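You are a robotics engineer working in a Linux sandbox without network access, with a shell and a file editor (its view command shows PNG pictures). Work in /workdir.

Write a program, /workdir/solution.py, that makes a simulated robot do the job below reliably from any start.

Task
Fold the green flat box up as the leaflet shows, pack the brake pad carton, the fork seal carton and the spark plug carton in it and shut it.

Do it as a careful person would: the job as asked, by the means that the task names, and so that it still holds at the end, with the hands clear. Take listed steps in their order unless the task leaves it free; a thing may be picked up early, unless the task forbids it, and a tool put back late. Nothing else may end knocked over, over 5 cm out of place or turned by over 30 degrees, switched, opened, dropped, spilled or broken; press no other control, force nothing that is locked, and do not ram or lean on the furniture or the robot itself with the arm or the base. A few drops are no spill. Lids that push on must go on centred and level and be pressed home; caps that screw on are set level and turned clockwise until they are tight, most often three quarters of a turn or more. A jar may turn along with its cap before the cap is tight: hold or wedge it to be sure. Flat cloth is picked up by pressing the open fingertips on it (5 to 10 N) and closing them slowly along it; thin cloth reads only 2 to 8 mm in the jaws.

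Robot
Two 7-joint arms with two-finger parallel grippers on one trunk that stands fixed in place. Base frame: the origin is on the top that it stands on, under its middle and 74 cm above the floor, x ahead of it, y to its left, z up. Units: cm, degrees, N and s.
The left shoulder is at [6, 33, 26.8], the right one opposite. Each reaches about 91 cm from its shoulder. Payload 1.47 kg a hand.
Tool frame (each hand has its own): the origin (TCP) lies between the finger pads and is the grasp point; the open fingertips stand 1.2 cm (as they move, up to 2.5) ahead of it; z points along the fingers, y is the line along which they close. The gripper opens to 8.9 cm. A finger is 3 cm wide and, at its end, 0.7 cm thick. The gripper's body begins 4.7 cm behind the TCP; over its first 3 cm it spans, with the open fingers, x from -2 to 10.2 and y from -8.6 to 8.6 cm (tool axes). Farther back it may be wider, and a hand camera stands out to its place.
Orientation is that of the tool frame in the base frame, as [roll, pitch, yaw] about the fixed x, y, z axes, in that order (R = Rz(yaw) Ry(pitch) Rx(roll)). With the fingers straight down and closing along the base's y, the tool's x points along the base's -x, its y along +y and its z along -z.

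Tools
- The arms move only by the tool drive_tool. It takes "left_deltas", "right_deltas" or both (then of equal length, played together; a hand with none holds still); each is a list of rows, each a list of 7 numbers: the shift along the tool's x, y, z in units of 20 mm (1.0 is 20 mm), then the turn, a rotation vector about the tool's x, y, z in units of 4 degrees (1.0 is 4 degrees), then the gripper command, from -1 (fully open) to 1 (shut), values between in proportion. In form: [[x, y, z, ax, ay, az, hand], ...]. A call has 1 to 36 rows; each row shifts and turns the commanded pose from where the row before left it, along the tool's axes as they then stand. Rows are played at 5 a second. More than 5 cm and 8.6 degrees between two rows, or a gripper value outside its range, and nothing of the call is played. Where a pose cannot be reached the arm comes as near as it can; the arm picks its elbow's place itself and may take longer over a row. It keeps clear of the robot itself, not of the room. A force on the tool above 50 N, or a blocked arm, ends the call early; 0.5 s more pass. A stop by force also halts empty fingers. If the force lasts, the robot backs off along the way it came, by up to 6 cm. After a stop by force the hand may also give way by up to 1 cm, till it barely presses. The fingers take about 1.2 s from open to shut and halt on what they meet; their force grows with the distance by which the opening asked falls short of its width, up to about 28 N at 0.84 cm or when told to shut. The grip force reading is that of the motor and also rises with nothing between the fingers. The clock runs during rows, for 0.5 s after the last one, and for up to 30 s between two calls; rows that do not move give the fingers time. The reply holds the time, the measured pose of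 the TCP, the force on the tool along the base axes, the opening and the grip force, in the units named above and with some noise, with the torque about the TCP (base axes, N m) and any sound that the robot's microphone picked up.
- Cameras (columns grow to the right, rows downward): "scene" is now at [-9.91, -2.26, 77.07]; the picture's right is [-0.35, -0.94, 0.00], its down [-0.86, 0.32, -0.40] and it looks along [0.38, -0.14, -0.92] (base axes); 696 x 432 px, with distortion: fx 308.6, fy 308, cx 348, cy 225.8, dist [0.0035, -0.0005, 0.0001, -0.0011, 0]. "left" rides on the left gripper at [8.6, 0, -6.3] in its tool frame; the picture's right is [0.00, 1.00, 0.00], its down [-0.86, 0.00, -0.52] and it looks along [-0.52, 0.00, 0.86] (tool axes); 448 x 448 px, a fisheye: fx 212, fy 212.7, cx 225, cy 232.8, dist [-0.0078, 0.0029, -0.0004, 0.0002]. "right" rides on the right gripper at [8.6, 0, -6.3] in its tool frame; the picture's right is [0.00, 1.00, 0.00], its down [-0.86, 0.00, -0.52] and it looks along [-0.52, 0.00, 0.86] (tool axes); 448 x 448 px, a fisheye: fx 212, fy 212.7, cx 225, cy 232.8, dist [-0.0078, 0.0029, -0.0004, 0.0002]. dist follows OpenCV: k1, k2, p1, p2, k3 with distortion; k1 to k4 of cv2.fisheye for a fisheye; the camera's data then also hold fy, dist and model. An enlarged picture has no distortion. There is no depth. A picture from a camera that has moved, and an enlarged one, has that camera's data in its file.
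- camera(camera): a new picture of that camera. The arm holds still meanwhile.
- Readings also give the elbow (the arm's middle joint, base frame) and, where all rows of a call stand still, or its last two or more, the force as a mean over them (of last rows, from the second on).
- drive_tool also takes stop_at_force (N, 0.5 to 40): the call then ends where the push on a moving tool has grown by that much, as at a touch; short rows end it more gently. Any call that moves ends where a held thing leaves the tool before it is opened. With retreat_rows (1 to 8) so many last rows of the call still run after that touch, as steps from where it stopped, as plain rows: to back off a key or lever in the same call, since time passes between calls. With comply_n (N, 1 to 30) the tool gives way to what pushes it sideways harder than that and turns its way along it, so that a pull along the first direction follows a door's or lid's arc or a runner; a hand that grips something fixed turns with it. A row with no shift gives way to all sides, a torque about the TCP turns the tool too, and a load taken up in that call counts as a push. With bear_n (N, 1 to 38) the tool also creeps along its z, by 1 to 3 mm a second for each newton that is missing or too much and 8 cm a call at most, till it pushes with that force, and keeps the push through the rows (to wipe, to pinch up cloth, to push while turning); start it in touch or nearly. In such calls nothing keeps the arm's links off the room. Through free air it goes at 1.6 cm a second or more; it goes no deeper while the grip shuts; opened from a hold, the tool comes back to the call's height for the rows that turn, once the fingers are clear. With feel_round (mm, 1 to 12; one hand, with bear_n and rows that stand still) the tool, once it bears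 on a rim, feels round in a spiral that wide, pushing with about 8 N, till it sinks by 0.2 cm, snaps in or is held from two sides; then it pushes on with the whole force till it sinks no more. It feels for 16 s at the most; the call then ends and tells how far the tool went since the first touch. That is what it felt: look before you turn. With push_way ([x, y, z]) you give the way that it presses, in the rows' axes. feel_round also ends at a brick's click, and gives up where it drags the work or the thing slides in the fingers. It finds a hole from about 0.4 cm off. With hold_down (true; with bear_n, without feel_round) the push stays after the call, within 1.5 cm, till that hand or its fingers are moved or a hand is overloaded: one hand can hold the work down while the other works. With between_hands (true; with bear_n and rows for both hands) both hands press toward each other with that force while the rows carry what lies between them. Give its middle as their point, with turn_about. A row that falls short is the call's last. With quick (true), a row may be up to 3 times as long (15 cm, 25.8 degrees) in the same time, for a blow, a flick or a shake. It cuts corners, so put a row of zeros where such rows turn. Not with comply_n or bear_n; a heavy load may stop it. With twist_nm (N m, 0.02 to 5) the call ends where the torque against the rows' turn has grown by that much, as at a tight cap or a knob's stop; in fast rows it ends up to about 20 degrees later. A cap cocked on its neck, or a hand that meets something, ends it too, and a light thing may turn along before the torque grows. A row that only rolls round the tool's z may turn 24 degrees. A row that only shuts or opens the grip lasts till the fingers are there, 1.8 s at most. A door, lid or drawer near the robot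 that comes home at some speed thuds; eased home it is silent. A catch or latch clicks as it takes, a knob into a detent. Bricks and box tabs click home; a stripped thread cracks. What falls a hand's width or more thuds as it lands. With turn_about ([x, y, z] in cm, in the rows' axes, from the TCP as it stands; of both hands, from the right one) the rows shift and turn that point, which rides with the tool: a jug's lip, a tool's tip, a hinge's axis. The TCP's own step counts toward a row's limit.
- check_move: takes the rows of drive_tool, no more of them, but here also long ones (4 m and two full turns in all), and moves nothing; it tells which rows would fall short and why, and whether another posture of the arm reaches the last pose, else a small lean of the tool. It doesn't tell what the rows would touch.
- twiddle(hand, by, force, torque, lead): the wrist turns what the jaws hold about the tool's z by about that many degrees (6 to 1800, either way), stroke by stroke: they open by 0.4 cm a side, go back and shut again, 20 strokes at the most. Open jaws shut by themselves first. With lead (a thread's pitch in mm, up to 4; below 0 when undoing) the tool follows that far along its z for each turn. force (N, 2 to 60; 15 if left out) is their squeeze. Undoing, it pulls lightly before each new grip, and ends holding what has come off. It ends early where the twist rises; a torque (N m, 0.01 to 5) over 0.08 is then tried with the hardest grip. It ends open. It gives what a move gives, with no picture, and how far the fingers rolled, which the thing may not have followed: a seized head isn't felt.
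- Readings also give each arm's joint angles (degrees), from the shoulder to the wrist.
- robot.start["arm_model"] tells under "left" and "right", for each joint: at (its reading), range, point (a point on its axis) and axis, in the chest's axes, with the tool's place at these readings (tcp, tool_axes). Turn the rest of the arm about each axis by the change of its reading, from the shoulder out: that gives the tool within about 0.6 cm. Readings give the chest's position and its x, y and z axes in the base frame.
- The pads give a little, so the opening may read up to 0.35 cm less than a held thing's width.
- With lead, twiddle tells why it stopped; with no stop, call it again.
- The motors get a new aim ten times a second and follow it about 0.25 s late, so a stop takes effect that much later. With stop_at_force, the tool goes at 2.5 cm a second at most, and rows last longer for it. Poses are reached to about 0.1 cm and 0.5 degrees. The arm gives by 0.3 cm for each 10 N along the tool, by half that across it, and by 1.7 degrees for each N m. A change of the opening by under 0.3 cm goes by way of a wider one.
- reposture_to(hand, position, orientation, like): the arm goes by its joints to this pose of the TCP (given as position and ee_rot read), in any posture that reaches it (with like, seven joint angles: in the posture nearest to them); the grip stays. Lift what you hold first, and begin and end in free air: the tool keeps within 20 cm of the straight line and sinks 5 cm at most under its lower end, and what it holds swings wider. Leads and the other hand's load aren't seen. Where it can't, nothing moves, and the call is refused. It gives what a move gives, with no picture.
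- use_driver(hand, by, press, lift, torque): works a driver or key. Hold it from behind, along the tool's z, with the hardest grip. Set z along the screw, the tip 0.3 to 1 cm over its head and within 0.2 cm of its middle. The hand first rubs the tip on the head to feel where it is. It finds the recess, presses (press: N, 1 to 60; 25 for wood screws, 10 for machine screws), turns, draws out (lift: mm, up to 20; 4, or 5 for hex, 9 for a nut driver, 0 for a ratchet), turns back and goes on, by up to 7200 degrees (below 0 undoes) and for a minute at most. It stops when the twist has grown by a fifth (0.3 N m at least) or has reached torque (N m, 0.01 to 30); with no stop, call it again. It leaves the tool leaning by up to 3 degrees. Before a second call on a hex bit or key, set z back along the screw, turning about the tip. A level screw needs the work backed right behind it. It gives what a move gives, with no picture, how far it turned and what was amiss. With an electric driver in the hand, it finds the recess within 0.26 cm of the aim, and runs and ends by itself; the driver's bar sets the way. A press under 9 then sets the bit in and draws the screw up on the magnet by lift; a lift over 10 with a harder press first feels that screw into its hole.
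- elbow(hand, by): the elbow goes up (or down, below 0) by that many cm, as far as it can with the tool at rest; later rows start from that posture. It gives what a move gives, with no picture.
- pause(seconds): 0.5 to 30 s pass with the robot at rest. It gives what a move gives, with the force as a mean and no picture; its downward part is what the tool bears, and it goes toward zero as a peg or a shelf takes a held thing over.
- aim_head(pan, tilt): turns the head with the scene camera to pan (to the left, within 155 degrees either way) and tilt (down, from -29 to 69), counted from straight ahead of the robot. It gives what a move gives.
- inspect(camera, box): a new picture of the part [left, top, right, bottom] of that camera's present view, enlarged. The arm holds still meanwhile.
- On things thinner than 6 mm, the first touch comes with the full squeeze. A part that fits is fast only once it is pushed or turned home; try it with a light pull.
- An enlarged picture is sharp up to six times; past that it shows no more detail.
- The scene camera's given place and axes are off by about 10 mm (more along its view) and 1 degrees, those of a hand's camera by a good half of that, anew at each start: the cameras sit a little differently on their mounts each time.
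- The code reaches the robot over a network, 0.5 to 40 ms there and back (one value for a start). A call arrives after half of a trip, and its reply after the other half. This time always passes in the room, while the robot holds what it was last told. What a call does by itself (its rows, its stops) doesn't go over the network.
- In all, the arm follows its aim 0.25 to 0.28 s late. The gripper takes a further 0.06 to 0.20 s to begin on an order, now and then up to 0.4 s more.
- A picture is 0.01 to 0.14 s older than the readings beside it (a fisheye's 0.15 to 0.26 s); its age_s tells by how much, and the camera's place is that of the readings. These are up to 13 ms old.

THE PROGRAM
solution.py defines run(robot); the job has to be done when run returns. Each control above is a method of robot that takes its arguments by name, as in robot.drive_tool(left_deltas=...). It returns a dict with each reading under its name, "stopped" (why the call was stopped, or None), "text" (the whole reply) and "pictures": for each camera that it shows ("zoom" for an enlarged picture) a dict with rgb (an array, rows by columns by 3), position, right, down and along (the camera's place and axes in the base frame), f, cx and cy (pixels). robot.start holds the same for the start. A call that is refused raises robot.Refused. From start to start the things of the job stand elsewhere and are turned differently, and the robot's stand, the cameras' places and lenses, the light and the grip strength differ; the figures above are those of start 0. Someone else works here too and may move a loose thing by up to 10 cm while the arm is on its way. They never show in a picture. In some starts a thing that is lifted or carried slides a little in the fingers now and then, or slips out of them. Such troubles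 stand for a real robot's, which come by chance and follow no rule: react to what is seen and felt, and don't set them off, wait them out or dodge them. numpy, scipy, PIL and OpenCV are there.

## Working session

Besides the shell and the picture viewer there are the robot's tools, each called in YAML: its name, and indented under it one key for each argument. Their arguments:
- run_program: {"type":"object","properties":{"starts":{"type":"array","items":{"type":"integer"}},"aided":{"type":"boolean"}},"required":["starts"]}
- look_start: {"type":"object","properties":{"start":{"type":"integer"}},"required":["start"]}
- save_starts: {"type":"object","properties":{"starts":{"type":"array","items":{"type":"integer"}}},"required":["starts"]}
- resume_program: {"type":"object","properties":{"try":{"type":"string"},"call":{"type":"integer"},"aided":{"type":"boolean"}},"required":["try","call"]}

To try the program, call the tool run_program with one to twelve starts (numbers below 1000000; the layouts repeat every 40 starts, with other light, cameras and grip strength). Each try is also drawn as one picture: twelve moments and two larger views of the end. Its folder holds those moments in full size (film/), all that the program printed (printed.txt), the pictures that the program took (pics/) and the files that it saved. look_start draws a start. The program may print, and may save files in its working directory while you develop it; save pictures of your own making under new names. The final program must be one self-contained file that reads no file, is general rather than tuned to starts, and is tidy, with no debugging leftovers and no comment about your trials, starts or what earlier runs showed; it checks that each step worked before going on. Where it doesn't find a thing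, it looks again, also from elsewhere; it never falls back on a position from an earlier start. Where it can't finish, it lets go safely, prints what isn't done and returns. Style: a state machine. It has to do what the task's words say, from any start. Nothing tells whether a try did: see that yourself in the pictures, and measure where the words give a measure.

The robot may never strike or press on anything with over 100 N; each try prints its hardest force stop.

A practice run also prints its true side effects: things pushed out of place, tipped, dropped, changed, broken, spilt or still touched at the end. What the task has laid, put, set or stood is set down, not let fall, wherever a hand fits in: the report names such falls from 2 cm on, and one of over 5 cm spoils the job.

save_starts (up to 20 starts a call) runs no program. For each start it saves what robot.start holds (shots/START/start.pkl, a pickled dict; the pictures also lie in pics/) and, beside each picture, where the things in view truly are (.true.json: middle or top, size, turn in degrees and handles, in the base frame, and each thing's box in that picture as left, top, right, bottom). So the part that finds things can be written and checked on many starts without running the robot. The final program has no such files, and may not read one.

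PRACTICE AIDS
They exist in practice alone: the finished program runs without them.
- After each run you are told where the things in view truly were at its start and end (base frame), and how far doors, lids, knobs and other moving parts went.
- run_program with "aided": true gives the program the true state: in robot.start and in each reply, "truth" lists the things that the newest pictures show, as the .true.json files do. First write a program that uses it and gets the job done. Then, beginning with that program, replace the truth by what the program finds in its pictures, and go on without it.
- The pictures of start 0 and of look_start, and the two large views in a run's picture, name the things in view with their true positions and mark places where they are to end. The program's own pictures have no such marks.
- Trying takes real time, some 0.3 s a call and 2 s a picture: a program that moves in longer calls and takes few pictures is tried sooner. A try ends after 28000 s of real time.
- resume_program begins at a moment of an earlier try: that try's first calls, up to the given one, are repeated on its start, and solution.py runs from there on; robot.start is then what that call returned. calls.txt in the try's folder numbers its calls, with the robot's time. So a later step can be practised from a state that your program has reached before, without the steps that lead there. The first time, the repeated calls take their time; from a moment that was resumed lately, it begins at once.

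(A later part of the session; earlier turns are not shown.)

run_program:
  starts: [8,48,88,128,33,73,113,153]
  aided: true

```text
start 8: the program ran to its end; ended at 916 s after 622 calls; force stops 1, the hardest at 50 N; side effects: none; picture: runs/061_start8/film.png
truly, at the start (base frame, cm): green flat box middle [45.3, -57.2, 0.2], turned -42.0 degrees; brake pad carton middle [38.1, -23.2, 1.1], turned 88.0 degrees; green flat box inside top [45.4, -57.1, 0.3], turned -42.0 degrees; fork seal carton middle [49.4, -25.4, 1.0], turned -25.0 degrees; spark plug carton middle [31.3, -40.5, 1.2], turned 74.0 degrees; green flat box inner wall middle [34.6, -69.1, 0.2], turned to 0.0 degrees (shut 90.0, open 0.0); green flat box left front ear middle [29.2, -57.1, 0.2], turned to -0.0 degrees (shut 90.0, open 0.0); green flat box wall top middle [36.4, -67.1, 0.2], turned to -0.0 degrees (shut 90.0, open 0.0); green flat box front wall middle [38.2, -65.1, 0.2], turned to -0.0 degrees (shut 90.0, open 0.0); box leaflet middle [75.3, -17.6, 13.3], turned -45.0 degrees; green flat box left lid wing middle [51.1, -34.3, 0.2], turned to 0.0 degrees (shut 90.0, open 0.0); green flat box left side middle [36.3, -49.1, 0.2], turned to 0.0 degrees (shut 90.0, open 0.0); green flat box right front ear middle [47.0, -73.3, 0.2], turned to -0.0 degrees (shut 90.0, open 0.0); green flat box left back ear middle [43.4, -41.3, 0.2], turned to 0.0 degrees (shut 90.0, open 0.0); green flat box lid flap middle [65.6, -34.8, 0.2], turned to 0.0 degrees (shut 90.0, open 0.0)
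truly, at the end (base frame, cm): green flat box middle [33.1, -20.5, 0.2], turned -122.0 degrees; green flat box lid middle [33.5, -20.8, 4.6], turned to 93.2 degrees (shut 90.0, open 0.0); green flat box wall top middle [26.4, -16.3, 5.0], turned to 83.4 degrees (shut 90.0, open 0.0); green flat box front wall middle [26.1, -16.1, 2.6], turned to 89.4 degrees (shut 90.0, open 0.0); green flat box inner wall middle [26.7, -16.5, 2.7], turned to 95.7 degrees (shut 90.0, open 0.0); green flat box back wall middle [40.0, -24.9, 2.6], turned to 89.3 degrees (shut 90.0, open 0.0); green flat box right lid wing middle [28.5, -28.3, 2.8], turned to 94.3 degrees (shut 90.0, open 0.0); green flat box left side middle [38.2, -12.3, 2.6], turned to 89.5 degrees (shut 90.0, open 0.0); green flat box right side middle [27.9, -28.7, 2.6], turned to 89.5 degrees (shut 90.0, open 0.0); box leaflet middle [75.3, -17.6, 13.3], turned -45.0 degrees
truly, parts that move: green flat box inner wall turns from 90 (shut) to 0 (open) degrees: 0 at the start, -0.9 to 108.9 on the way, 95.7 at the end; green flat box left front ear turns from 90 (shut) to 0 (open) degrees: -0 at the start, -31.8 to 150.9 on the way, 89.6 at the end; green flat box wall top turns from 90 (shut) to 0 (open) degrees: -0 at the start, -0 to 98.4 on the way, 83.4 at the end; green flat box front wall turns from 90 (shut) to 0 (open) degrees: -0 at the start, -0.1 to 92 on the way, 89.4 at the end; green flat box left lid wing turns from 90 (shut) to 0 (open) degrees: 0 at the start, 0 to 160.2 on the way, 90 at the end; green flat box left side turns from 90 (shut) to 0 (open) degrees: 0 at the start, 0 to 147.7 on the way, 89.5 at the end; green flat box right front ear turns from 90 (shut) to 0 (open) degrees: -0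 at the start, -30.5 to 143.4 on the way, 89.6 at the end; green flat box left back ear turns from 90 (shut) to 0 (open) degrees: 0 at the start, -31.7 to 146.6 on the way, 89.5 at the end

start 48: the program ran to its end; ended at 928 s after 644 calls; force stops 0; side effects: none; picture: runs/061_start48/film.png
truly, at the start (base frame, cm): green flat box middle [45.3, -57.2, 0.2], turned -42.0 degrees; brake pad carton middle [38.1, -23.2, 1.1], turned 88.0 degrees; green flat box inside top [45.4, -57.1, 0.3], turned -42.0 degrees; fork seal carton middle [49.4, -25.4, 1.0], turned -25.0 degrees; spark plug carton middle [31.3, -40.5, 1.2], turned 74.0 degrees; green flat box left back ear middle [43.4, -41.3, 0.2], turned to 0.0 degrees (shut 90.0, open 0.0); green flat box left side middle [36.4, -49.1, 0.2], turned to 0.0 degrees (shut 90.0, open 0.0); green flat box left lid wing middle [51.1, -34.3, 0.2], turned to 0.0 degrees (shut 90.0, open 0.0); green flat box back wall middle [52.4, -49.4, 0.2], turned to -0.0 degrees (shut 90.0, open 0.0); green flat box left front ear middle [29.2, -57.1, 0.2], turned to -0.0 degrees (shut 90.0, open 0.0); green flat box lid middle [59.1, -41.9, 0.2], turned to 0.0 degrees (shut 90.0, open 0.0); green flat box front wall middle [38.2, -65.1, 0.2], turned to -0.0 degrees (shut 90.0, open 0.0); green flat box wall top middle [36.4, -67.1, 0.2], turned to -0.0 degrees (shut 90.0, open 0.0); green flat box lid flap middle [65.6, -34.8, 0.2], turned to 0.0 degrees (shut 90.0, open 0.0); box leaflet middle [75.3, -17.6, 13.3], turned -45.0 degrees; green flat box inner wall middle [34.6, -69.1, 0.2], turned to 0.0 degrees (shut 90.0, open 0.0)
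truly, at the end (base frame, cm): green flat box lid middle [34.1, -21.3, 4.6], turned to 94.9 degrees (shut 90.0, open 0.0); green flat box wall top middle [26.8, -16.7, 5.0], turned to 89.6 degrees (shut 90.0, open 0.0); green flat box front wall middle [26.5, -16.6, 2.6], turned to 89.4 degrees (shut 90.0, open 0.0); green flat box inner wall middle [27.1, -17.0, 2.6], turned to 89.6 degrees (shut 90.0, open 0.0); green flat box back wall middle [40.5, -25.2, 2.6], turned to 87.5 degrees (shut 90.0, open 0.0); green flat box right lid wing middle [29.1, -28.8, 2.8], turned to 94.3 degrees (shut 90.0, open 0.0); green flat box left side middle [38.5, -12.7, 2.6], turned to 89.7 degrees (shut 90.0, open 0.0); green flat box right side middle [28.4, -29.1, 2.6], turned to 89.7 degrees (shut 90.0, open 0.0); box leaflet middle [75.3, -17.6, 13.3], turned -45.0 degrees
truly, parts that move: green flat box left back ear turns from 90 (shut) to 0 (open) degrees: 0 at the start, -17.3 to 145.3 on the way, 89.5 at the end; green flat box left side turns from 90 (shut) to 0 (open) degrees: 0 at the start, 0 to 142.3 on the way, 89.7 at the end; green flat box left lid wing turns from 90 (shut) to 0 (open) degrees: 0 at the start, 0 to 161 on the way, 89.6 at the end; green flat box back wall turns from 90 (shut) to 0 (open) degrees: -0 at the start, -0.1 to 90.6 on the way, 87.5 at the end; green flat box left front ear turns from 90 (shut) to 0 (open) degrees: -0 at the start, -17.3 to 145.3 on the way, 89.6 at the end; green flat box lid turns from 90 (shut) to 0 (open) degrees: 0 at the start, -6.6 to 95 on the way, 94.9 at the end; green flat box front wall turns from 90 (shut) to 0 (open) degrees: -0 at the start, -0.1 to 90.7 on the way, 89.4 at the end; green flat box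 wall top turns from 90 (shut) to 0 (open) degrees: -0 at the start, -0 to 98.2 on the way, 89.6 at the end

start 88: the program ran to its end; ended at 870 s after 594 calls; force stops 0; side effects: none; picture: runs/061_start88/film.png
truly, at the start (base frame, cm): green flat box middle [45.3, -57.2, 0.2], turned -42.0 degrees; brake pad carton middle [38.1, -23.2, 1.1], turned 88.0 degrees; green flat box inside top [45.4, -57.1, 0.3], turned -42.0 degrees; fork seal carton middle [49.4, -25.4, 1.0], turned -25.0 degrees; spark plug carton middle [31.3, -40.5, 1.2], turned 74.0 degrees; green flat box inner wall middle [34.6, -69.1, 0.2], turned to 0.0 degrees (shut 90.0, open 0.0); green flat box left front ear middle [29.2, -57.1, 0.2], turned to -0.0 degrees (shut 90.0, open 0.0); green flat box wall top middle [36.4, -67.1, 0.2], turned to -0.0 degrees (shut 90.0, open 0.0); green flat box front wall middle [38.2, -65.1, 0.2], turned to -0.0 degrees (shut 90.0, open 0.0); green flat box left side middle [36.3, -49.1, 0.2], turned to 0.0 degrees (shut 90.0, open 0.0); green flat box right front ear middle [47.0, -73.3, 0.2], turned to -0.0 degrees (shut 90.0, open 0.0); green flat box right side middle [54.3, -65.3, 0.2], turned to 0.0 degrees (shut 90.0, open 0.0); box leaflet middle [75.3, -17.6, 13.3], turned -45.0 degrees
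truly, at the end (base frame, cm): green flat box middle [33.5, -21.2, 0.2], turned -122.0 degrees; green flat box lid middle [34.1, -21.6, 4.6], turned to 94.9 degrees (shut 90.0, open 0.0); green flat box wall top middle [26.8, -17.1, 5.0], turned to 89.5 degrees (shut 90.0, open 0.0); green flat box front wall middle [26.5, -16.9, 2.6], turned to 89.4 degrees (shut 90.0, open 0.0); green flat box inner wall middle [27.1, -17.3, 2.6], turned to 89.6 degrees (shut 90.0, open 0.0); green flat box right lid wing middle [29.1, -29.1, 2.8], turned to 95.4 degrees (shut 90.0, open 0.0); green flat box back wall middle [40.5, -25.5, 2.6], turned to 87.5 degrees (shut 90.0, open 0.0); green flat box left side middle [38.5, -13.0, 2.6], turned to 89.7 degrees (shut 90.0, open 0.0); green flat box right side middle [28.4, -29.4, 2.6], turned to 89.7 degrees (shut 90.0, open 0.0); box leaflet middle [75.3, -17.6, 13.3], turned -45.0 degrees
truly, parts that move: green flat box inner wall turns from 90 (shut) to 0 (open) degrees: 0 at the start, -1 to 106 on the way, 89.6 at the end; green flat box left front ear turns from 90 (shut) to 0 (open) degrees: -0 at the start, -26.4 to 148.6 on the way, 89.6 at the end; green flat box wall top turns from 90 (shut) to 0 (open) degrees: -0 at the start, -0 to 98.3 on the way, 89.5 at the end; green flat box front wall turns from 90 (shut) to 0 (open) degrees: -0 at the start, -0.1 to 91 on the way, 89.4 at the end; green flat box left side turns from 90 (shut) to 0 (open) degrees: 0 at the start, 0 to 145.6 on the way, 89.7 at the end; green flat box right front ear turns from 90 (shut) to 0 (open) degrees: -0 at the start, -30.2 to 146.5 on the way, 89.6 at the end; green flat box right side turns from 90 (shut) to 0 (open) degrees: 0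 at the start, 0 to 147.3 on the way, 89.7 at the end; green flat box left lid wing turns from 90 (shut) to 0 (open) degrees: 0 at the start, 0 to 160.9 on the way, 89.7 at the end

start 128: the program ran to its end; ended at 840 s after 568 calls; force stops 0; side effects: none; picture: runs/061_start128/film.png
truly, at the start (base frame, cm): green flat box middle [45.3, -57.2, 0.2], turned -42.0 degrees; brake pad carton middle [38.1, -23.2, 1.1], turned 88.0 degrees; green flat box inside top [45.4, -57.1, 0.3], turned -42.0 degrees; fork seal carton middle [49.4, -25.4, 1.0], turned -25.0 degrees; spark plug carton middle [31.3, -40.5, 1.2], turned 74.0 degrees; green flat box left side middle [36.3, -49.1, 0.2], turned to 0.0 degrees (shut 90.0, open 0.0); green flat box left back ear middle [43.4, -41.3, 0.2], turned to 0.0 degrees (shut 90.0, open 0.0); green flat box back wall middle [52.4, -49.4, 0.2], turned to -0.0 degrees (shut 90.0, open 0.0); green flat box left front ear middle [29.2, -57.1, 0.2], turned to -0.0 degrees (shut 90.0, open 0.0); green flat box front wall middle [38.2, -65.1, 0.2], turned to -0.0 degrees (shut 90.0, open 0.0); green flat box left lid wing middle [51.1, -34.3, 0.2], turned to 0.0 degrees (shut 90.0, open 0.0); green flat box wall top middle [36.4, -67.1, 0.2], turned to -0.0 degrees (shut 90.0, open 0.0); green flat box lid middle [59.1, -41.9, 0.2], turned to 0.0 degrees (shut 90.0, open 0.0); green flat box inner wall middle [34.6, -69.1, 0.2], turned to 0.0 degrees (shut 90.0, open 0.0); green flat box right side middle [54.3, -65.3, 0.2], turned to 0.0 degrees (shut 90.0, open 0.0); green flat box right back ear middle [61.3, -57.5, 0.2], turned to 0.0 degrees (shut 90.0, open 0.0)
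truly, at the end (base frame, cm): green flat box lid middle [34.0, -21.4, 4.6], turned to 93.7 degrees (shut 90.0, open 0.0); green flat box wall top middle [26.8, -17.0, 5.0], turned to 83.4 degrees (shut 90.0, open 0.0); green flat box front wall middle [26.5, -16.8, 2.6], turned to 89.4 degrees (shut 90.0, open 0.0); green flat box inner wall middle [27.1, -17.2, 2.7], turned to 95.7 degrees (shut 90.0, open 0.0); green flat box right lid wing middle [29.0, -28.9, 2.8], turned to 96.4 degrees (shut 90.0, open 0.0); green flat box back wall middle [40.4, -25.4, 2.6], turned to 88.8 degrees (shut 90.0, open 0.0); green flat box left side middle [38.5, -12.9, 2.6], turned to 89.6 degrees (shut 90.0, open 0.0); green flat box right side middle [28.4, -29.3, 2.6], turned to 89.5 degrees (shut 90.0, open 0.0); box leaflet middle [75.3, -17.6, 13.3], turned -45.0 degrees
truly, parts that move: green flat box left side turns from 90 (shut) to 0 (open) degrees: 0 at the start, 0 to 146.8 on the way, 89.6 at the end; green flat box left back ear turns from 90 (shut) to 0 (open) degrees: 0 at the start, -27.9 to 149.3 on the way, 89.5 at the end; green flat box back wall turns from 90 (shut) to 0 (open) degrees: -0 at the start, -0.3 to 90.5 on the way, 88.8 at the end; green flat box left front ear turns from 90 (shut) to 0 (open) degrees: -0 at the start, -28 to 145.7 on the way, 89.6 at the end; green flat box front wall turns from 90 (shut) to 0 (open) degrees: -0 at the start, -0.1 to 92.1 on the way, 89.4 at the end; green flat box left lid wing turns from 90 (shut) to 0 (open) degrees: 0 at the start, 0 to 158.5 on the way, 89.9 at the end; green flat box wall top turns from 90 (shut) to 0 (open) degrees: -0 at the start, -0 to 98.6 on the way, 83.4 at the end; green flat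 box lid turns from 90 (shut) to 0 (open) degrees: 0 at the start, -10.2 to 93.7 on the way, 93.7 at the end

start 33: the program ran to its end; ended at 919 s after 608 calls; force stops 0; side effects: none; picture: runs/061_start33/film.png
truly, at the start (base frame, cm): green flat box middle [48.3, -64.9, 0.2], turned -75.0 degrees; brake pad carton middle [49.5, -15.5, 1.1], turned -108.0 degrees; green flat box inside top [48.5, -64.8, 0.3], turned -75.0 degrees; fork seal carton middle [36.7, -31.5, 1.0], turned 80.0 degrees; spark plug carton middle [36.5, -46.3, 1.2], turned 159.0 degrees; green flat box inner wall middle [32.9, -69.2, 0.2], turned to -0.0 degrees (shut 90.0, open 0.0); green flat box wall top middle [35.5, -68.4, 0.2], turned to -0.0 degrees (shut 90.0, open 0.0); green flat box front wall middle [38.1, -67.7, 0.2], turned to -0.0 degrees (shut 90.0, open 0.0); green flat box left front ear middle [34.7, -56.1, 0.2], turned to -0.0 degrees (shut 90.0, open 0.0); green flat box right front ear middle [41.2, -79.4, 0.2], turned to -0.0 degrees (shut 90.0, open 0.0); green flat box left side middle [45.1, -53.3, 0.2], turned to 0.0 degrees (shut 90.0, open 0.0); green flat box right side middle [51.5, -76.5, 0.2], turned to 0.0 degrees (shut 90.0, open 0.0)
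truly, at the end (base frame, cm): green flat box lid middle [39.3, -24.8, 4.6], turned to 92.5 degrees (shut 90.0, open 0.0); green flat box wall top middle [40.1, -16.4, 5.0], turned to 82.6 degrees (shut 90.0, open 0.0); green flat box front wall middle [40.1, -16.1, 2.6], turned to 89.4 degrees (shut 90.0, open 0.0); green flat box inner wall middle [40.0, -16.8, 2.7], turned to 96.5 degrees (shut 90.0, open 0.0); green flat box lid flap middle [40.0, -17.2, 2.3], turned to 87.7 degrees (shut 90.0, open 0.0); green flat box right lid wing middle [30.3, -23.7, 2.8], turned to 94.3 degrees (shut 90.0, open 0.0); green flat box back wall middle [38.6, -32.4, 2.6], turned to 90.0 degrees (shut 90.0, open 0.0); green flat box right side middle [29.7, -23.4, 2.6], turned to 89.5 degrees (shut 90.0, open 0.0); green flat box left side middle [49.0, -25.1, 2.6], turned to 89.5 degrees (shut 90.0, open 0.0); box leaflet middle [84.3, -25.3, 13.3], turned -45.0 degrees
truly, parts that move: green flat box inner wall turns from 90 (shut) to 0 (open) degrees: -0 at the start, -0.9 to 108.7 on the way, 96.5 at the end; green flat box wall top turns from 90 (shut) to 0 (open) degrees: -0 at the start, -0 to 98.3 on the way, 82.6 at the end; green flat box front wall turns from 90 (shut) to 0 (open) degrees: -0 at the start, -0 to 91.5 on the way, 89.4 at the end; green flat box left front ear turns from 90 (shut) to 0 (open) degrees: -0 at the start, -32.3 to 146 on the way, 89.6 at the end; green flat box right front ear turns from 90 (shut) to 0 (open) degrees: -0 at the start, -27.9 to 145.1 on the way, 89.9 at the end; green flat box left side turns from 90 (shut) to 0 (open) degrees: 0 at the start, 0 to 147.8 on the way, 89.5 at the end; green flat box right side turns from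 90 (shut) to 0 (open) degrees: 0 at the start, 0 to 146.7 on the way, 89.5 at the end; green flat box left back ear turns from 90 (shut) to 0 (open) degrees: 0 at the start, -32.2 to 143.4 on the way, 90 at the end

start 73: the program crashed; ended at 1157 s after 901 calls; force stops 0; side effects: order box is still touched; picture: runs/061_start73/film.png
truly, at the start (base frame, cm): green flat box middle [48.3, -64.9, 0.2], turned -75.0 degrees; brake pad carton middle [49.5, -15.5, 1.1], turned -108.0 degrees; green flat box inside top [48.5, -64.8, 0.3], turned -75.0 degrees; fork seal carton middle [36.7, -31.5, 1.0], turned 80.0 degrees; spark plug carton middle [36.5, -46.3, 1.2], turned 159.0 degrees; green flat box left front ear middle [34.7, -56.1, 0.2], turned to -0.0 degrees (shut 90.0, open 0.0); green flat box left side middle [45.1, -53.3, 0.2], turned to 0.0 degrees (shut 90.0, open 0.0); green flat box front wall middle [38.1, -67.7, 0.2], turned to -0.0 degrees (shut 90.0, open 0.0); green flat box wall top middle [35.5, -68.4, 0.2], turned to -0.0 degrees (shut 90.0, open 0.0); green flat box inner wall middle [32.9, -69.2, 0.2], turned to -0.0 degrees (shut 90.0, open 0.0); green flat box left back ear middle [55.2, -50.5, 0.2], turned to 0.0 degrees (shut 90.0, open 0.0); green flat box back wall middle [58.5, -62.1, 0.2], turned to -0.0 degrees (shut 90.0, open 0.0); green flat box right front ear middle [41.2, -79.4, 0.2], turned to -0.0 degrees (shut 90.0, open 0.0); green flat box right side middle [51.5, -76.5, 0.2], turned to 0.0 degrees (shut 90.0, open 0.0); green flat box left lid wing middle [65.5, -48.6, 0.2], turned to 0.0 degrees (shut 90.0, open 0.0); green flat box lid middle [68.2, -59.4, 0.2], turned to 0.0 degrees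 (shut 90.0, open 0.0)
truly, at the end (base frame, cm): green flat box middle [46.4, -33.3, 0.2], turned 64.0 degrees; brake pad carton middle [33.0, 17.7, 1.1], turned 180.0 degrees; green flat box inside top [46.2, -33.2, 0.3], turned 64.0 degrees; fork seal carton middle [36.0, 3.2, 1.0], turned 0.0 degrees; spark plug carton middle [18.0, 0.1, 1.2], turned 135.0 degrees; green flat box inner wall middle [59.6, -39.7, 3.0], turned to 1.4 degrees (shut 90.0, open 0.0); green flat box wall top middle [58.2, -39.1, 0.8], turned to 50.0 degrees (shut 90.0, open 0.0); green flat box back wall middle [36.9, -28.7, 0.2], turned to 0.1 degrees (shut 90.0, open 0.0); green flat box right back ear middle [42.4, -23.1, 3.0], turned to 84.0 degrees (shut 90.0, open 0.0); green flat box left back ear middle [35.8, -36.3, 2.8], turned to 81.0 degrees (shut 90.0, open 0.0); green flat box front wall middle [55.9, -37.9, 0.3], turned to 4.2 degrees (shut 90.0, open 0.0); green flat box right side middle [50.8, -24.2, 2.5], turned to 79.6 degrees (shut 90.0, open 0.0); green flat box left side middle [42.1, -42.3, 2.6], turned to 83.3 degrees (shut 90.0, open 0.0); green flat box right front ear middle [58.4, -30.5, 2.9], turned to 53.1 degrees (shut 90.0, open 0.0); green flat box left front ear middle [50.7, -43.2, 2.9], turned to 83.0 degrees (shut 90.0, open 0.0); green flat box lid middle [27.8, -24.3, 0.2], turned to -0.1 degrees (shut 90.0, open 0.0)
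truly, parts that move: green flat box left front ear turns from 90 (shut) to 0 (open) degrees: -0 at the start, -27.6 to 146.1 on the way, 83 at the end; green flat box left side turns from 90 (shut) to 0 (open) degrees: 0 at the start, 0 to 146.1 on the way, 83.3 at the end; green flat box front wall turns from 90 (shut) to 0 (open) degrees: -0 at the start, -0.1 to 21.1 on the way, 4.2 at the end; green flat box wall top turns from 90 (shut) to 0 (open) degrees: -0 at the start, -0 to 87.7 on the way, 50 at the end; green flat box inner wall turns from 90 (shut) to 0 (open) degrees: -0 at the start, -0.8 to 14.8 on the way, 1.4 at the end; green flat box left back ear turns from 90 (shut) to 0 (open) degrees: 0 at the start, -27.6 to 142.5 on the way, 81 at the end; green flat box back wall turns from 90 (shut) to 0 (open) degrees: -0 at the start, -0.2 to 2.4 on the way, 0.1 at the end; green flat box right front ear turns from 90 (shut) to 0 (open) degrees: -0 at the start, -58.9 to 94 on the way, 53.1 at the end
too many calls

start 113: the program ran to its end; ended at 908 s after 613 calls; force stops 0; side effects: none; picture: runs/061_start113/film.png
truly, at the start (base frame, cm): green flat box middle [48.3, -64.9, 0.2], turned -75.0 degrees; brake pad carton middle [49.5, -15.5, 1.1], turned -108.0 degrees; green flat box inside top [48.5, -64.8, 0.3], turned -75.0 degrees; fork seal carton middle [36.7, -31.5, 1.0], turned 80.0 degrees; spark plug carton middle [36.5, -46.3, 1.2], turned 159.0 degrees; green flat box left side middle [45.1, -53.3, 0.2], turned to 0.0 degrees (shut 90.0, open 0.0); green flat box left front ear middle [34.7, -56.1, 0.2], turned to -0.0 degrees (shut 90.0, open 0.0); green flat box left back ear middle [55.2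, -50.5, 0.2], turned to 0.0 degrees (shut 90.0, open 0.0); green flat box front wall middle [38.1, -67.7, 0.2], turned to -0.0 degrees (shut 90.0, open 0.0); green flat box back wall middle [58.5, -62.1, 0.2], turned to -0.0 degrees (shut 90.0, open 0.0); green flat box left lid wing middle [65.5, -48.6, 0.2], turned to 0.0 degrees (shut 90.0, open 0.0); green flat box wall top middle [35.5, -68.4, 0.2], turned to -0.0 degrees (shut 90.0, open 0.0); green flat box inner wall middle [32.9, -69.2, 0.2], turned to -0.0 degrees (shut 90.0, open 0.0); green flat box lid middle [68.2, -59.4, 0.2], turned to 0.0 degrees (shut 90.0, open 0.0); green flat box right side middle [51.5, -76.5, 0.2], turned to 0.0 degrees (shut 90.0, open 0.0); green flat box right front ear middle [41.2, -79.4, 0.2], turned to -0.0 degrees (shut 90.0, open 0.0)
truly, at the end (base frame, cm): green flat box lid middle [39.4, -24.9, 4.6], turned to 94.9 degrees (shut 90.0, open 0.0); green flat box wall top middle [40.1, -16.3, 5.0], turned to 83.2 degrees (shut 90.0, open 0.0); green flat box front wall middle [40.2, -16.0, 2.6], turned to 89.4 degrees (shut 90.0, open 0.0); green flat box inner wall middle [40.1, -16.7, 2.7], turned to 95.9 degrees (shut 90.0, open 0.0); green flat box lid flap middle [40.1, -17.2, 2.3], turned to 84.8 degrees (shut 90.0, open 0.0); green flat box back wall middle [38.7, -32.4, 2.6], turned to 87.5 degrees (shut 90.0, open 0.0); green flat box right side middle [29.8, -23.3, 2.6], turned to 89.7 degrees (shut 90.0, open 0.0); green flat box left side middle [49.1, -25.0, 2.6], turned to 89.7 degrees (shut 90.0, open 0.0); box leaflet middle [84.3, -25.3, 13.3], turned -45.0 degrees
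truly, parts that move: green flat box left side turns from 90 (shut) to 0 (open) degrees: 0 at the start, 0 to 144.5 on the way, 89.7 at the end; green flat box left front ear turns from 90 (shut) to 0 (open) degrees: -0 at the start, -23.1 to 145.2 on the way, 89.6 at the end; green flat box left back ear turns from 90 (shut) to 0 (open) degrees: 0 at the start, -23 to 146.2 on the way, 89.4 at the end; green flat box front wall turns from 90 (shut) to 0 (open) degrees: -0 at the start, -0 to 90.7 on the way, 89.4 at the end; green flat box back wall turns from 90 (shut) to 0 (open) degrees: -0 at the start, -0.2 to 90.6 on the way, 87.5 at the end; green flat box left lid wing turns from 90 (shut) to 0 (open) degrees: 0 at the start, 0 to 164 on the way, 90 at the end; green flat box wall top turns from 90 (shut) to 0 (open) degrees: -0 at the start, -0.1 to 97.8 on the way, 83.2 at the end; green flat box inner wall turns from 90 (shut) to 0 (open) degrees: -0 at the start, -0.8 to 108.7 on the way, 95.9 at the end

start 153: the program ran to its end; ended at 1015 s after 745 calls; force stops 2, the hardest at 50 N; side effects: none; picture: runs/061_start153/film.png
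truly, at the start (base frame, cm): green flat box middle [48.3, -64.9, 0.2], turned -75.0 degrees; brake pad carton middle [49.5, -15.5, 1.1], turned -108.0 degrees; green flat box inside top [48.5, -64.8, 0.3], turned -75.0 degrees; fork seal carton middle [36.7, -31.5, 1.0], turned 80.0 degrees; spark plug carton middle [36.5, -46.3, 1.2], turned 159.0 degrees; green flat box left front ear middle [34.7, -56.1, 0.2], turned to -0.0 degrees (shut 90.0, open 0.0); green flat box left side middle [45.1, -53.3, 0.2], turned to 0.0 degrees (shut 90.0, open 0.0); green flat box front wall middle [38.1, -67.7, 0.2], turned to -0.0 degrees (shut 90.0, open 0.0); green flat box wall top middle [35.5, -68.4, 0.2], turned to -0.0 degrees (shut 90.0, open 0.0); green flat box inner wall middle [32.9, -69.2, 0.2], turned to -0.0 degrees (shut 90.0, open 0.0); green flat box left back ear middle [55.2, -50.5, 0.2], turned to 0.0 degrees (shut 90.0, open 0.0); green flat box back wall middle [58.5, -62.1, 0.2], turned to -0.0 degrees (shut 90.0, open 0.0); green flat box left lid wing middle [65.5, -48.6, 0.2], turned to 0.0 degrees (shut 90.0, open 0.0); green flat box right front ear middle [41.2, -79.4, 0.2], turned to -0.0 degrees (shut 90.0, open 0.0); green flat box right side middle [51.5, -76.5, 0.2], turned to 0.0 degrees (shut 90.0, open 0.0)
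truly, at the end (base frame, cm): green flat box lid middle [39.2, -24.7, 4.6], turned to 92.6 degrees (shut 90.0, open 0.0); green flat box wall top middle [39.9, -16.4, 5.0], turned to 82.7 degrees (shut 90.0, open 0.0); green flat box front wall middle [39.9, -16.0, 2.6], turned to 89.4 degrees (shut 90.0, open 0.0); green flat box inner wall middle [39.9, -16.7, 2.7], turned to 96.4 degrees (shut 90.0, open 0.0); green flat box lid flap middle [39.8, -17.1, 2.3], turned to 87.6 degrees (shut 90.0, open 0.0); green flat box back wall middle [38.5, -32.3, 2.6], turned to 89.9 degrees (shut 90.0, open 0.0); green flat box right lid wing middle [30.2, -23.7, 2.8], turned to 94.7 degrees (shut 90.0, open 0.0); green flat box right side middle [29.6, -23.3, 2.6], turned to 89.5 degrees (shut 90.0, open 0.0); green flat box left side middle [48.8, -25.0, 2.6], turned to 89.5 degrees (shut 90.0, open 0.0); box leaflet middle [84.3, -25.3, 13.3], turned -45.0 degrees
truly, parts that move: green flat box left front ear turns from 90 (shut) to 0 (open) degrees: -0 at the start, -20.1 to 146.9 on the way, 89.6 at the end; green flat box left side turns from 90 (shut) to 0 (open) degrees: 0 at the start, 0 to 143.4 on the way, 89.5 at the end; green flat box front wall turns from 90 (shut) to 0 (open) degrees: -0 at the start, -0.1 to 90.9 on the way, 89.4 at the end; green flat box wall top turns from 90 (shut) to 0 (open) degrees: -0 at the start, -0 to 98 on the way, 82.7 at the end; green flat box inner wall turns from 90 (shut) to 0 (open) degrees: -0 at the start, -1.4 to 108.4 on the way, 96.4 at the end; green flat box left back ear turns from 90 (shut) to 0 (open) degrees: 0 at the start, -20.1 to 139.4 on the way, 89.6 at the end; green flat box back wall turns from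 90 (shut) to 0 (open) degrees: -0 at the start, -0.6 to 90.6 on the way, 89.9 at the end; green flat box left lid wing turns from 90 (shut) to 0 (open) degrees: 0 at the start, 0 to 162.2 on the way, 89.6 at the end
```

```bash
cd /workdir; cat /tmp/dry1.log; for s in 8 48; do echo "=== $s"; grep -n "ticket\|STOP\|TEXT" runs/061_start$s/log.txt | cut -c1-130; awk '/== fold front wall/{f=1} f{print} /== .* lid wing/{if(f)exit}' runs/061_start$s/log.txt | cut -c1-150; done
```

```text
clear_way: the arms find no free way
start 0 [ 26. -28. -58.] chart 63s: s:l[30. 21.] | done 0 robot 36s calls 21 cpu 70s []
calibrate: the arms find no free way
start 15 [32. 23. 68.] chart 104s: f:r[ 36. -42.] s:r[ 27. -54.] b:r[ 39. -63.] ->[27. 27. 68.]. | done 0 robot 96s calls 49 cpu 118s []
start 16 [32. 18. 62.] chart 88s: f:r[ 24. -57.] s:r[ 12. -66.] b:r[ 39. -60.] ->[ 36. -24.  62.]. RS. ->[33.  3. 22.] LS. LFE. RFE. LBE. ->[ 33. -30.  32.] RBE. FW. RLW. ->[ 36. -24.   2.] LLW. LF. C f:r s:r b:r L. | done 12 robot 671s calls 305 cpu 124s [('clear_way RS', 'right', 15.5, -0.8, 0.0, 28)]
start 19 [ 28.  25. 102.] chart 79s: f:r[ 33. -45.] s:r[ 24. -57.] b:r[ 39. -60.] ->[ 36.  18. 102.]. LS. RS. ->[ 33.   9. 142.] LFE. LBE. ->[ 33.   0. 172.] RFE. RBE. FW. LLW. ->[ 36.  24. 182.] RLW. LF. C f:r s:r b:r L. | done 12 robot 653s calls 305 cpu 112s []
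start 25 [ 30. -31. -70.] chart 42s: f:l[24.  9.] s:l[30. 21.] ->[ 33. -33. -70.]. LS. ->[ 39. -33.  30.] RS. LFE. RBE. ->[ 33. -36. -20.] RFE. LBE. FW. LLW. RLW. ->[  36.  -18. -190.] LF. C f:l s:r b:l L. | done 12 robot 676s calls 301 cpu 71s []
calibrate: the arms find no free way
start 27 [24. 24. 66.] chart 79s: f:r[ 12. -63.] s:r[ 36. -69.] b:r[ 21. -75.] | done 0 robot 85s calls 40 cpu 89s []
start 31 [30. 19. 92.] chart 79s: s:r[ 30. -57.] b:r[ 15. -60.] ->[36. 12. 92.]. LS. ->[ 27.  -6. -18.] RS. LFE. LBE. RBE. ->[ 33. -27.  12.] RFE. FW. RLW. ->[ 36. -21.   2.] LLW. LF. C f:r s:r b:r L. | done 12 robot 675s calls 298 cpu 105s []
start 1 [ 52. -57. -24.] chart 102s: f:r[15.  9.] s:r[30. 21.] b:r[18. 21.] ->[ 36. -18. -24.]. LS. RS. LBE. ->[ 42. -27.  26.] LFE. RFE. RBE. FW. RLW. ->[ 39. -24.   6.] LLW. LF. C f:r s:r b:r L. | done 12 robot 661s calls 303 cpu 130s []
slide: no arm can slide the box on
start 9 [26. 42. 58.] chart 135s: s:l[18. -9.] b:l[ 24. -33.] ->[39. 39. 58.] | done 0 robot 42s calls 26 cpu 145s []
clear_way: the arms find no free way
start 23 [ 29. -33. -34.] chart 49s: f:l[30. 21.] s:r[15. 18.] | done 0 robot 64s calls 34 cpu 57s []
start 11 [ 32. -32. -69.] chart 47s: b:r[27. 24.] LS. f:l[12.  3.] ->[ 39. -33.  31.] RS. LFE. RBE. ->[ 33. -36. -19.] RFE. LBE. FW. LLW. RLW. ->[  36.  -18. -189.] LF. C f:r s:r b:r L. | done 12 robot 665s calls 295 cpu 87s [('slide RS', 'left', -2.1, 4.7, 0.0, 61)]
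slide: the arms find no free way
start 7 [ 30.  40. 124.] chart 181s: f:r[ 36. -24.] s:l[ 18. -12.] b:l[ 24. -33.] ->[ 42.  30. 124.] | done 0 robot 64s calls 37 cpu 205s []
start 24 [24. 20. 87.] chart 99s: f:l[ 27. -42.] s:r[ 39. -51.] b:r[ 24. -57.] ->[36. 12. 87.]. LS. ->[ 33.   0. 137.] RS. LFE. RFE. LBE. RBE. ->[ 30.   3. 177.] FW. LLW. ->[ 36.  21. 177.] RLW. LF. C f:r s:r b:r L. | done 12 robot 686s calls 309 cpu 150s []
calibrate: the arms find no free way
start 36 [32. 26. 71.] chart 98s: f:r[ 24. -57.] s:r[ 39. -60.] b:r[ 12. -66.] ->[24. 24. 71.]. | done 0 robot 92s calls 48 cpu 112s []
=== 8
1:ticket 3
3:   STOP row 9 (right hand): the force on the tool changed by as much as was asked;
5:   STOP row 8 (right hand): the force on the tool changed by as much as was asked;
7:   STOP row 8 (left hand): the force on the tool changed by as much as was asked; 
24:   STOP row 2 (right hand): the force on the tool passed its limit at 50 N (the re
81:   STOP row 2 (right hand): the held thing left the tool; the commanded pose is no
85:   STOP row 1 (right hand): the held thing left the tool; the commanded pose is no
91:   TEXT heard: click, click
116:   STOP row 8 (left hand): the force on the tool changed by as much as was asked; 
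117:   STOP row 8 (left hand): the force on the tool changed by as much as was asked; 
118:   STOP row 7 (left hand): the force on the tool changed by as much as was asked; 
t422 #279 == fold front wall [ 33.3 -30.2 -12. ]
 edge t449 r tip[ 0.2 -18.9 0 ] F[-1 -10 4] H[0 5 16] | d[0.1 -0.2] 
 prised t457 r tip[ 0.2 -16.8 4.6] F[-1 -7 3] H[0 5 17] | d[0.1 -0.1] FW=6 IW=15 WT=33
 first t459 r tip[ 0.2 -20 4.6] F[0 -1 -1] H[-2 5 16] | d[0.1 -0.1] FW=-0 IW=-1 WT=11
 edge t464 r tip[-0.3 -19.5 0.2] F[ 2 -10 2] H[-1 7 17] | d[0.1 0 ] 
 prised t472 r tip[-0.3 -16.2 4.6] F[1 -5 2] H[-1 7 17] | d[0.1 0 ] FW=6 IW=13 WT=53
 set t477 r tip[-0.3 -16.5 3.3] F[-0 -0 0] H[-0 5 16] w7.0 | d[0.1 -0.1] FW=-0 IW=-0 WT=23
 scoop t478 r tip[-0 -16.6 2.5] F[-1 -0 0] H[-0 5 17] w7.0 | d[0.1 -0.1] 
 scoop t479 r tip[ 0 -14.2 2.4] F[-2 -1 -0] H[-0 4 17] w7.0 | d[0.1 -0.1] 
 scoop t480 r tip[ 0 -13.6 2.8] F[1 -1 0] H[1 6 16] w7.0 | d[0.1 -0.1] WT=26
 scoop t481 r tip[-0 -12.9 3.8] F[0 -2 -1] H[0 5 16] w7.0 | d[0.1 -0.1] FW=5 IW=3 WT=32
 scoop t482 r tip[ 0 -12 4.8] F[0 -2 -0] H[-1 5 16] w7.0 | d[0.1 -0.1] FW=8 IW=5 WT=38
 scoop t483 r tip[ 0 -12.5 5.2] F[-1 -2 -2] H[-0 4 16] w4.0 | d[0.1 -0.1] FW=19
 scoop t484 r tip[ 0 -11.3 6.6] F[1 -3 -0] H[-1 5 16] w4.0 | d[0.1 -0.1] FW=33
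 scoop t486 r tip[-0 -9.8 7.6] F[2 -3 -1] H[0 4 16] w4.0 | d[0.1 -0.1] FW=46 WT=41
 scoop t487 r tip[-0 -8.2 8.2] F[-0 -3 2] H[-0 5 16] w4.0 | d[0.1 -0.1] FW=60 RFE=85 RS=85
 scoop t488 r tip[-0 -6.8 8.3] F[-1 -2 2] H[0 5 15] w4.0 | d[0.1 -0.1] FW=72 RFE=87
 again t492 r tip[ 0 -17.8 4.2] F[-1 0 0] H[1 4 15] | d[0.1 -0.1] FW=33 IW=1 RFE=82 WT=24
 felt 160 4.5 t497 r tip[0 -5.3 6.1] F[0 -4 3] H[-0 4 16] | d[0.1 -0.1] FW=92 IW=10 LFE=105 RFE=104 RS=82 WT=60
 shut t502 r tip[0.1 -4.6 2.7] F[-0 1 5] H[0 3 15] | d[0.1 -0.1] FW=90 IW=34 LFE=92 LS=91 RFE=90 RS=90 WT=98
 released t504 r tip[-0.1 -9.9 11.5] F[-0 -0 0] H[0 3 15] | d[0.1 -0.2] FW=50 IW=14 LFE=86 LS=88 RFE=85 RS=87 WT=54
 up t509 r tip[0.1 -4.9 7.2] F[1 -4 -3] H[0 3 15] w8.6 | d[0.1 -0.2] FW=90 LFE=91 RFE=93
 roll t510 r tip[0.1 -6.7 5.5] F[-2 -4 3] H[0 4 16] w3.7 | d[0.1 -0.1] LFE=94
 roll t511 r tip[0.2 -6.6 4.7] F[1 -4 3] H[-0 5 16] w3.7 | d[0.1 -0.1] IW=17 WT=67
 roll t512 r tip[0.2 -6.6 4.3] F[0 -7 3] H[-0 4 16] w3.4 | d[0.1 -0.1] IW=21 RFE=95 WT=77
 roll t513 r tip[0.2 -6.8 3.9] F[-2 -6 6] H[-0 4 16] w3.1 | d[0.1 -0.1] IW=24 RS=89 WT=88
 roll t514 r tip[0.2 -7 3.5] F[-2 -6 10] H[-1 4 15] w2.7 | d[0.1 -0.1] IW=29 LS=90 RFE=93 WT=96
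 roll t515 r tip[0.3 -7 2.9] F[-2 -9 14] H[0 4 15] w2.7 | d[0.1 -0.1] IW=38 LFE=92 WT=98
 roll t516 r tip[0.3 -7 1.7] F[1 -3 7] H[1 3 16] w2.8 | d[0.1 -0.1] IW=51
 pinched t520 r tip[0.2 -7.6 1.5] F[-3 5 8] H[1 1 13] w2.1 | d[0.2 -0.3] FW=89 IW=69 LFE=90 RFE=90 WT=92
 pinched t522 r tip[0.3 -7.6 1.5] F[-2 4 10] H[1 0 14] w2.0 | d[0.2 -0.3] IW=74 WT=89
 left False 0 t527 r tip[0.2 -7.9 11 ] F[-1 0 -1] H[2 1 15] w3.4 | d[0.1 -0.3] FW=52 IW=41 LFE=86 LS=88 RFE=85 RS=87 WT=56
 up t531 r tip[0.1 -5 6.8] F[0 -6 -3] H[1 1 15] w8.6 | d[0.1 -0.3] FW=91 LFE=92 RFE=93
 roll t533 r tip[0.2 -6.8 5.2] F[-0 -2 2] H[0 4 16] w3.8 | d[0.1 -0.1] 
 roll t534 r tip[0.2 -6.7 4.3] F[-0 -4 1] H[0 3 15] w3.8 | d[0.1 -0.1] LFE=90 RFE=92 WT=55
 roll t535 r tip[0.2 -6.9 3.7] F[ 0 -14 0] H[-1 7 17] w2.8 | d[0.1 0 ] IW=54 LFE=92 RFE=94 WT=66
   STOP row 2 (right hand): the held thing left the tool; the commanded pose is no
 roll t538 r tip[0.2 -6.7 3.5] F[1 -0 0] H[-2 7 20] w3.1 | d[0.2 0.1] IW=52 WT=72
 roll t538 r tip[0.2 -6.8 3.2] F[1 -4 6] H[-2 7 20] w2.6 | d[0.2 0.1] IW=58 WT=79
 roll t539 r tip[0.2 -6.9 2.3] F[1 -6 6] H[-1 7 19] w2.7 | d[0.2 0.1] RS=89 WT=87
   STOP row 1 (right hand): the held thing left the tool; the commanded pose is no
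 roll t542 r tip[0.2 -6.9 1.4] F[-0 -4 1] H[-1 4 15] w2.6 | d[0.2 0.1] IW=64 LFE=90 RFE=90 WT=91
 pinched t546 r tip[0.2 -7.7 1.3] F[-0 2 7] H[1 -0 14] w1.4 | d[0.1 -0.1] IW=101 WT=72
 pinched t549 r tip[0.1 -7.9 1.3] F[1 -6 8] H[1 2 15] w0.9 | d[0.1 -0.1] IW=108
 dragged t551 r tip[0.1 -7.9 1.2] F[-9 -8 32] H[0 2 15] w0.9 | d[0.1 -0.1] 
 left True 0 t555 r tip[-0.1 -7.8 11.2] F[-0 -0 0] H[-0 2 15] w3.0 | d[0 -0.1] IW=102 WT=77
   TEXT heard: click, click
 top True 2 t560 r tip[0.2 -8 5.1] F[-7 2 22] H[0 1 16] | d[0 -0.1] IW=96 WT=83
t562 #388 == fold left lid wing [ 33.3 -30.2 -12. ]
=== 48
1:ticket 2
3:   STOP row 8 (right hand): the force on the tool changed by as much as was asked;
5:   STOP row 8 (right hand): the force on the tool changed by as much as was asked;
7:   STOP row 8 (left hand): the force on the tool changed by as much as was asked; 
72:   STOP row 1 (right hand): the held thing left the tool; the commanded pose is no
89:   TEXT heard: click, click
114:   STOP row 6 (left hand): the force on the tool changed by as much as was asked; 
115:   STOP row 8 (left hand): the force on the tool changed by as much as was asked; 
116:   STOP row 8 (left hand): the force on the tool changed by as much as was asked; 
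t428 #301 == fold front wall [ 33.1 -30.4 -12. ]
 edge t454 r tip[-0.1 -18.9 0.1] F[ 1 -11 1] H[0 4 17] | d[0.1 -0.2] 
 prised t462 r tip[-0.1 -16.5 4.7] F[-0 -6 4] H[-0 5 18] | d[0.1 -0.1] FW=4 IW=15 WT=39
 first t464 r tip[-0.1 -20.1 4.8] F[-1 -0 -1] H[-1 5 17] | d[0.1 -0.1] FW=0 IW=-1 WT=14
 edge t472 r tip[ 0.2 -19.5 0.2] F[-1 -11 2] H[-2 6 17] | d[0.2 0 ] 
 prised t480 r tip[ 0 -15.5 4.8] F[1 -4 2] H[-1 5 18] | d[0.2 0 ] FW=9 IW=12 WT=58
 set t484 r tip[ 0.1 -20 0.8] F[1 -1 -1] H[-1 6 18] | d[0.2 -0.1] FW=-0 IW=0 WT=26
 felt 160 5.6 t494 r tip[0.1 -5.1 5.8] F[0 0 6] H[-1 4 17] | d[0.2 -0.1] FW=90 IW=12 LFE=97 LS=85 RFE=97 RS=85 WT=69
 shut t498 r tip[0.2 -4.6 2.4] F[-1 2 8] H[-0 4 17] | d[0.2 -0.1] IW=40 LFE=90 LS=90 RFE=90 RS=90 WT=98
 released t501 r tip[0 -9.7 11.2] F[-1 0 -0] H[-0 3 16] | d[0.1 -0.2] FW=48 IW=17 LFE=83 LS=84 RFE=84 RS=87 WT=54
 up t505 r tip[-0.1 -4.9 6.9] F[1 -5 -2] H[1 3 15] w8.6 | d[0.1 -0.2] FW=91 LFE=97 RFE=94 WT=51
 roll t507 r tip[-0.1 -6.7 5.5] F[3 -2 -0] H[-1 7 18] w3.8 | d[0.2 -0.1] RS=85
 roll t508 r tip[-0.1 -6.5 4.5] F[-1 -3 2] H[-0 6 17] w3.8 | d[0.2 -0.1] IW=22 RFE=96 WT=66
 roll t509 r tip[-0 -6.6 4.1] F[-1 -6 5] H[-0 6 18] w3.5 | d[0.2 -0.1] IW=32 LS=87 RS=87 WT=71
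 roll t510 r tip[-0 -6.7 3.7] F[-1 -4 7] H[-1 5 17] w3.2 | d[0.2 -0.1] LFE=94 LS=88 RFE=94 RS=88 WT=84
 roll t511 r tip[-0 -6.9 3.3] F[-0 -6 9] H[-1 6 18] w2.7 | d[0.2 -0.1] IW=36 WT=94
 roll t512 r tip[0 -6.9 2.6] F[-0 -8 10] H[-0 5 17] w2.8 | d[0.2 -0.1] IW=43 LS=90 RS=90 WT=98
 roll t512 r tip[0.1 -7 1.5] F[0 -6 10] H[1 6 17] w2.8 | d[0.2 -0.1] IW=53 LFE=92 RFE=92
 pinched t516 r tip[0.1 -7.5 1.5] F[-1 7 8] H[1 2 16] w2.1 | d[0.3 -0.3] FW=89 IW=70 LFE=90 RFE=90 WT=92
 pinched t518 r tip[0.1 -7.6 1.5] F[-1 5 6] H[-0 1 16] w2.0 | d[0.3 -0.3] IW=74 WT=88
 left False 0 t522 r tip[-0.2 -7.8 11 ] F[-0 -1 1] H[0 1 15] w3.5 | d[0.3 -0.3] FW=52 IW=42 LFE=83 LS=84 RFE=85 RS=87 WT=56
 up t526 r tip[0.1 -5 6.8] F[0 -4 -2] H[0 2 15] w8.6 | d[0.2 -0.3] FW=91 LFE=96 RFE=93 WT=52
 roll t527 r tip[0.2 -6.7 5.3] F[1 -3 2] H[-1 5 17] w3.7 | d[0.3 -0 ] 
 roll t528 r tip[0.2 -6.6 4.2] F[-0 -3 1] H[1 5 16] w3.8 | d[0.3 -0 ] WT=54
 roll t529 r tip[0.2 -6.7 3.9] F[1 -2 4] H[1 5 17] w3.3 | d[0.3 -0 ] IW=51 WT=60
 roll t530 r tip[0.2 -7.1 3.4] F[-1 -11 6] H[1 4 17] w2.5 | d[0.3 -0 ] IW=69 LFE=93 LS=87 WT=67
 roll t531 r tip[0.2 -7 2.9] F[1 -4 4] H[1 5 17] w2.6 | d[0.3 -0 ] IW=63 RS=88 WT=79
   STOP row 1 (right hand): the held thing left the tool; the commanded pose is no
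 roll t534 r tip[0.2 -7 2.2] F[-1 -5 2] H[-1 5 19] w2.8 | d[0.3 -0 ] LFE=92 LS=89 RFE=91 WT=84
 roll t534 r tip[0.4 -7 1.5] F[0 -8 8] H[-1 4 19] w2.8 | d[0.3 -0 ] WT=89
 pinched t538 r tip[0.5 -7.6 1.4] F[-0 3 7] H[0 3 17] w1.7 | d[0.3 -0.1] FW=89 IW=90 LFE=90 WT=78
 pinched t541 r tip[0.5 -7.6 1.4] F[-1 2 7] H[0 3 18] w1.6 | d[0.3 -0.1] IW=93
 left False 0 t545 r tip[0.1 -7.9 11.1] F[-0 1 0] H[-0 2 17] w3.1 | d[0.3 -0.1] FW=52 IW=54 LFE=83 LS=84 RFE=85 RS=87 WT=56
 up t549 r tip[0.3 -4.9 6.7] F[-1 -2 -2] H[1 2 18] w8.6 | d[0.3 -0.1] FW=91 IW=52 LFE=95 RFE=93 WT=52
 roll t551 r tip[0.1 -6.9 5 ] F[0 -3 -2] H[0 0 17] w3.8 | d[0.3 -0.1] 
 roll t552 r tip[0.3 -6.7 4.1] F[-1 -3 2] H[0 2 17] w3.7 | d[0.3 -0.1] 
 roll t553 r tip[0.2 -6.7 3.7] F[3 -4 0] H[0 2 18] w3.5 | d[0.3 -0.1] IW=59 WT=55
 roll t554 r tip[0.2 -6.9 3.3] F[-0 -6 4] H[-0 1 18] w3.1 | d[0.3 -0.1] IW=70 LS=86 WT=57
 roll t555 r tip[0.3 -7.1 3 ] F[-2 -10 10] H[-1 2 18] w2.8 | d[0.3 -0.1] IW=82 LFE=93
 roll t556 r tip[0.3 -7.1 2.1] F[ 0 -12 9] H[0 2 18] w2.7 | d[0.3 -0.1] LS=87 WT=67
 roll t556 r tip[0.3 -7.1 1.4] F[ 1 -10 8] H[-1 2 18] w2.7 | d[0.3 -0.1] IW=80 WT=74
 pinched t560 r tip[0.3 -7.9 1.1] F[-1 -4 11] H[-0 3 18] w1.1 | d[0.3 -0.1] IW=109 LFE=90 RFE=90 RS=88 WT=70
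 dragged t561 r tip[0.3 -7.9 1.1] F[-5 -6 17] H[-0 3 17] w1.1 | d[0.3 -0.1] 
 left True 0 t565 r tip[0 -7.7 10.8] F[0 0 0] H[0 3 17] w3.0 | d[0.3 -0.1] IW=103 WT=76
   TEXT heard: click, click
 top True 2 t572 r tip[0.1 -7.9 5.1] F[-9 1 25] H[0 2 18] | d[0.3 -0.1] IW=89 LS=89 WT=90
t574 #413 == fold left lid wing [ 33.1 -30.4 -12. ]
```

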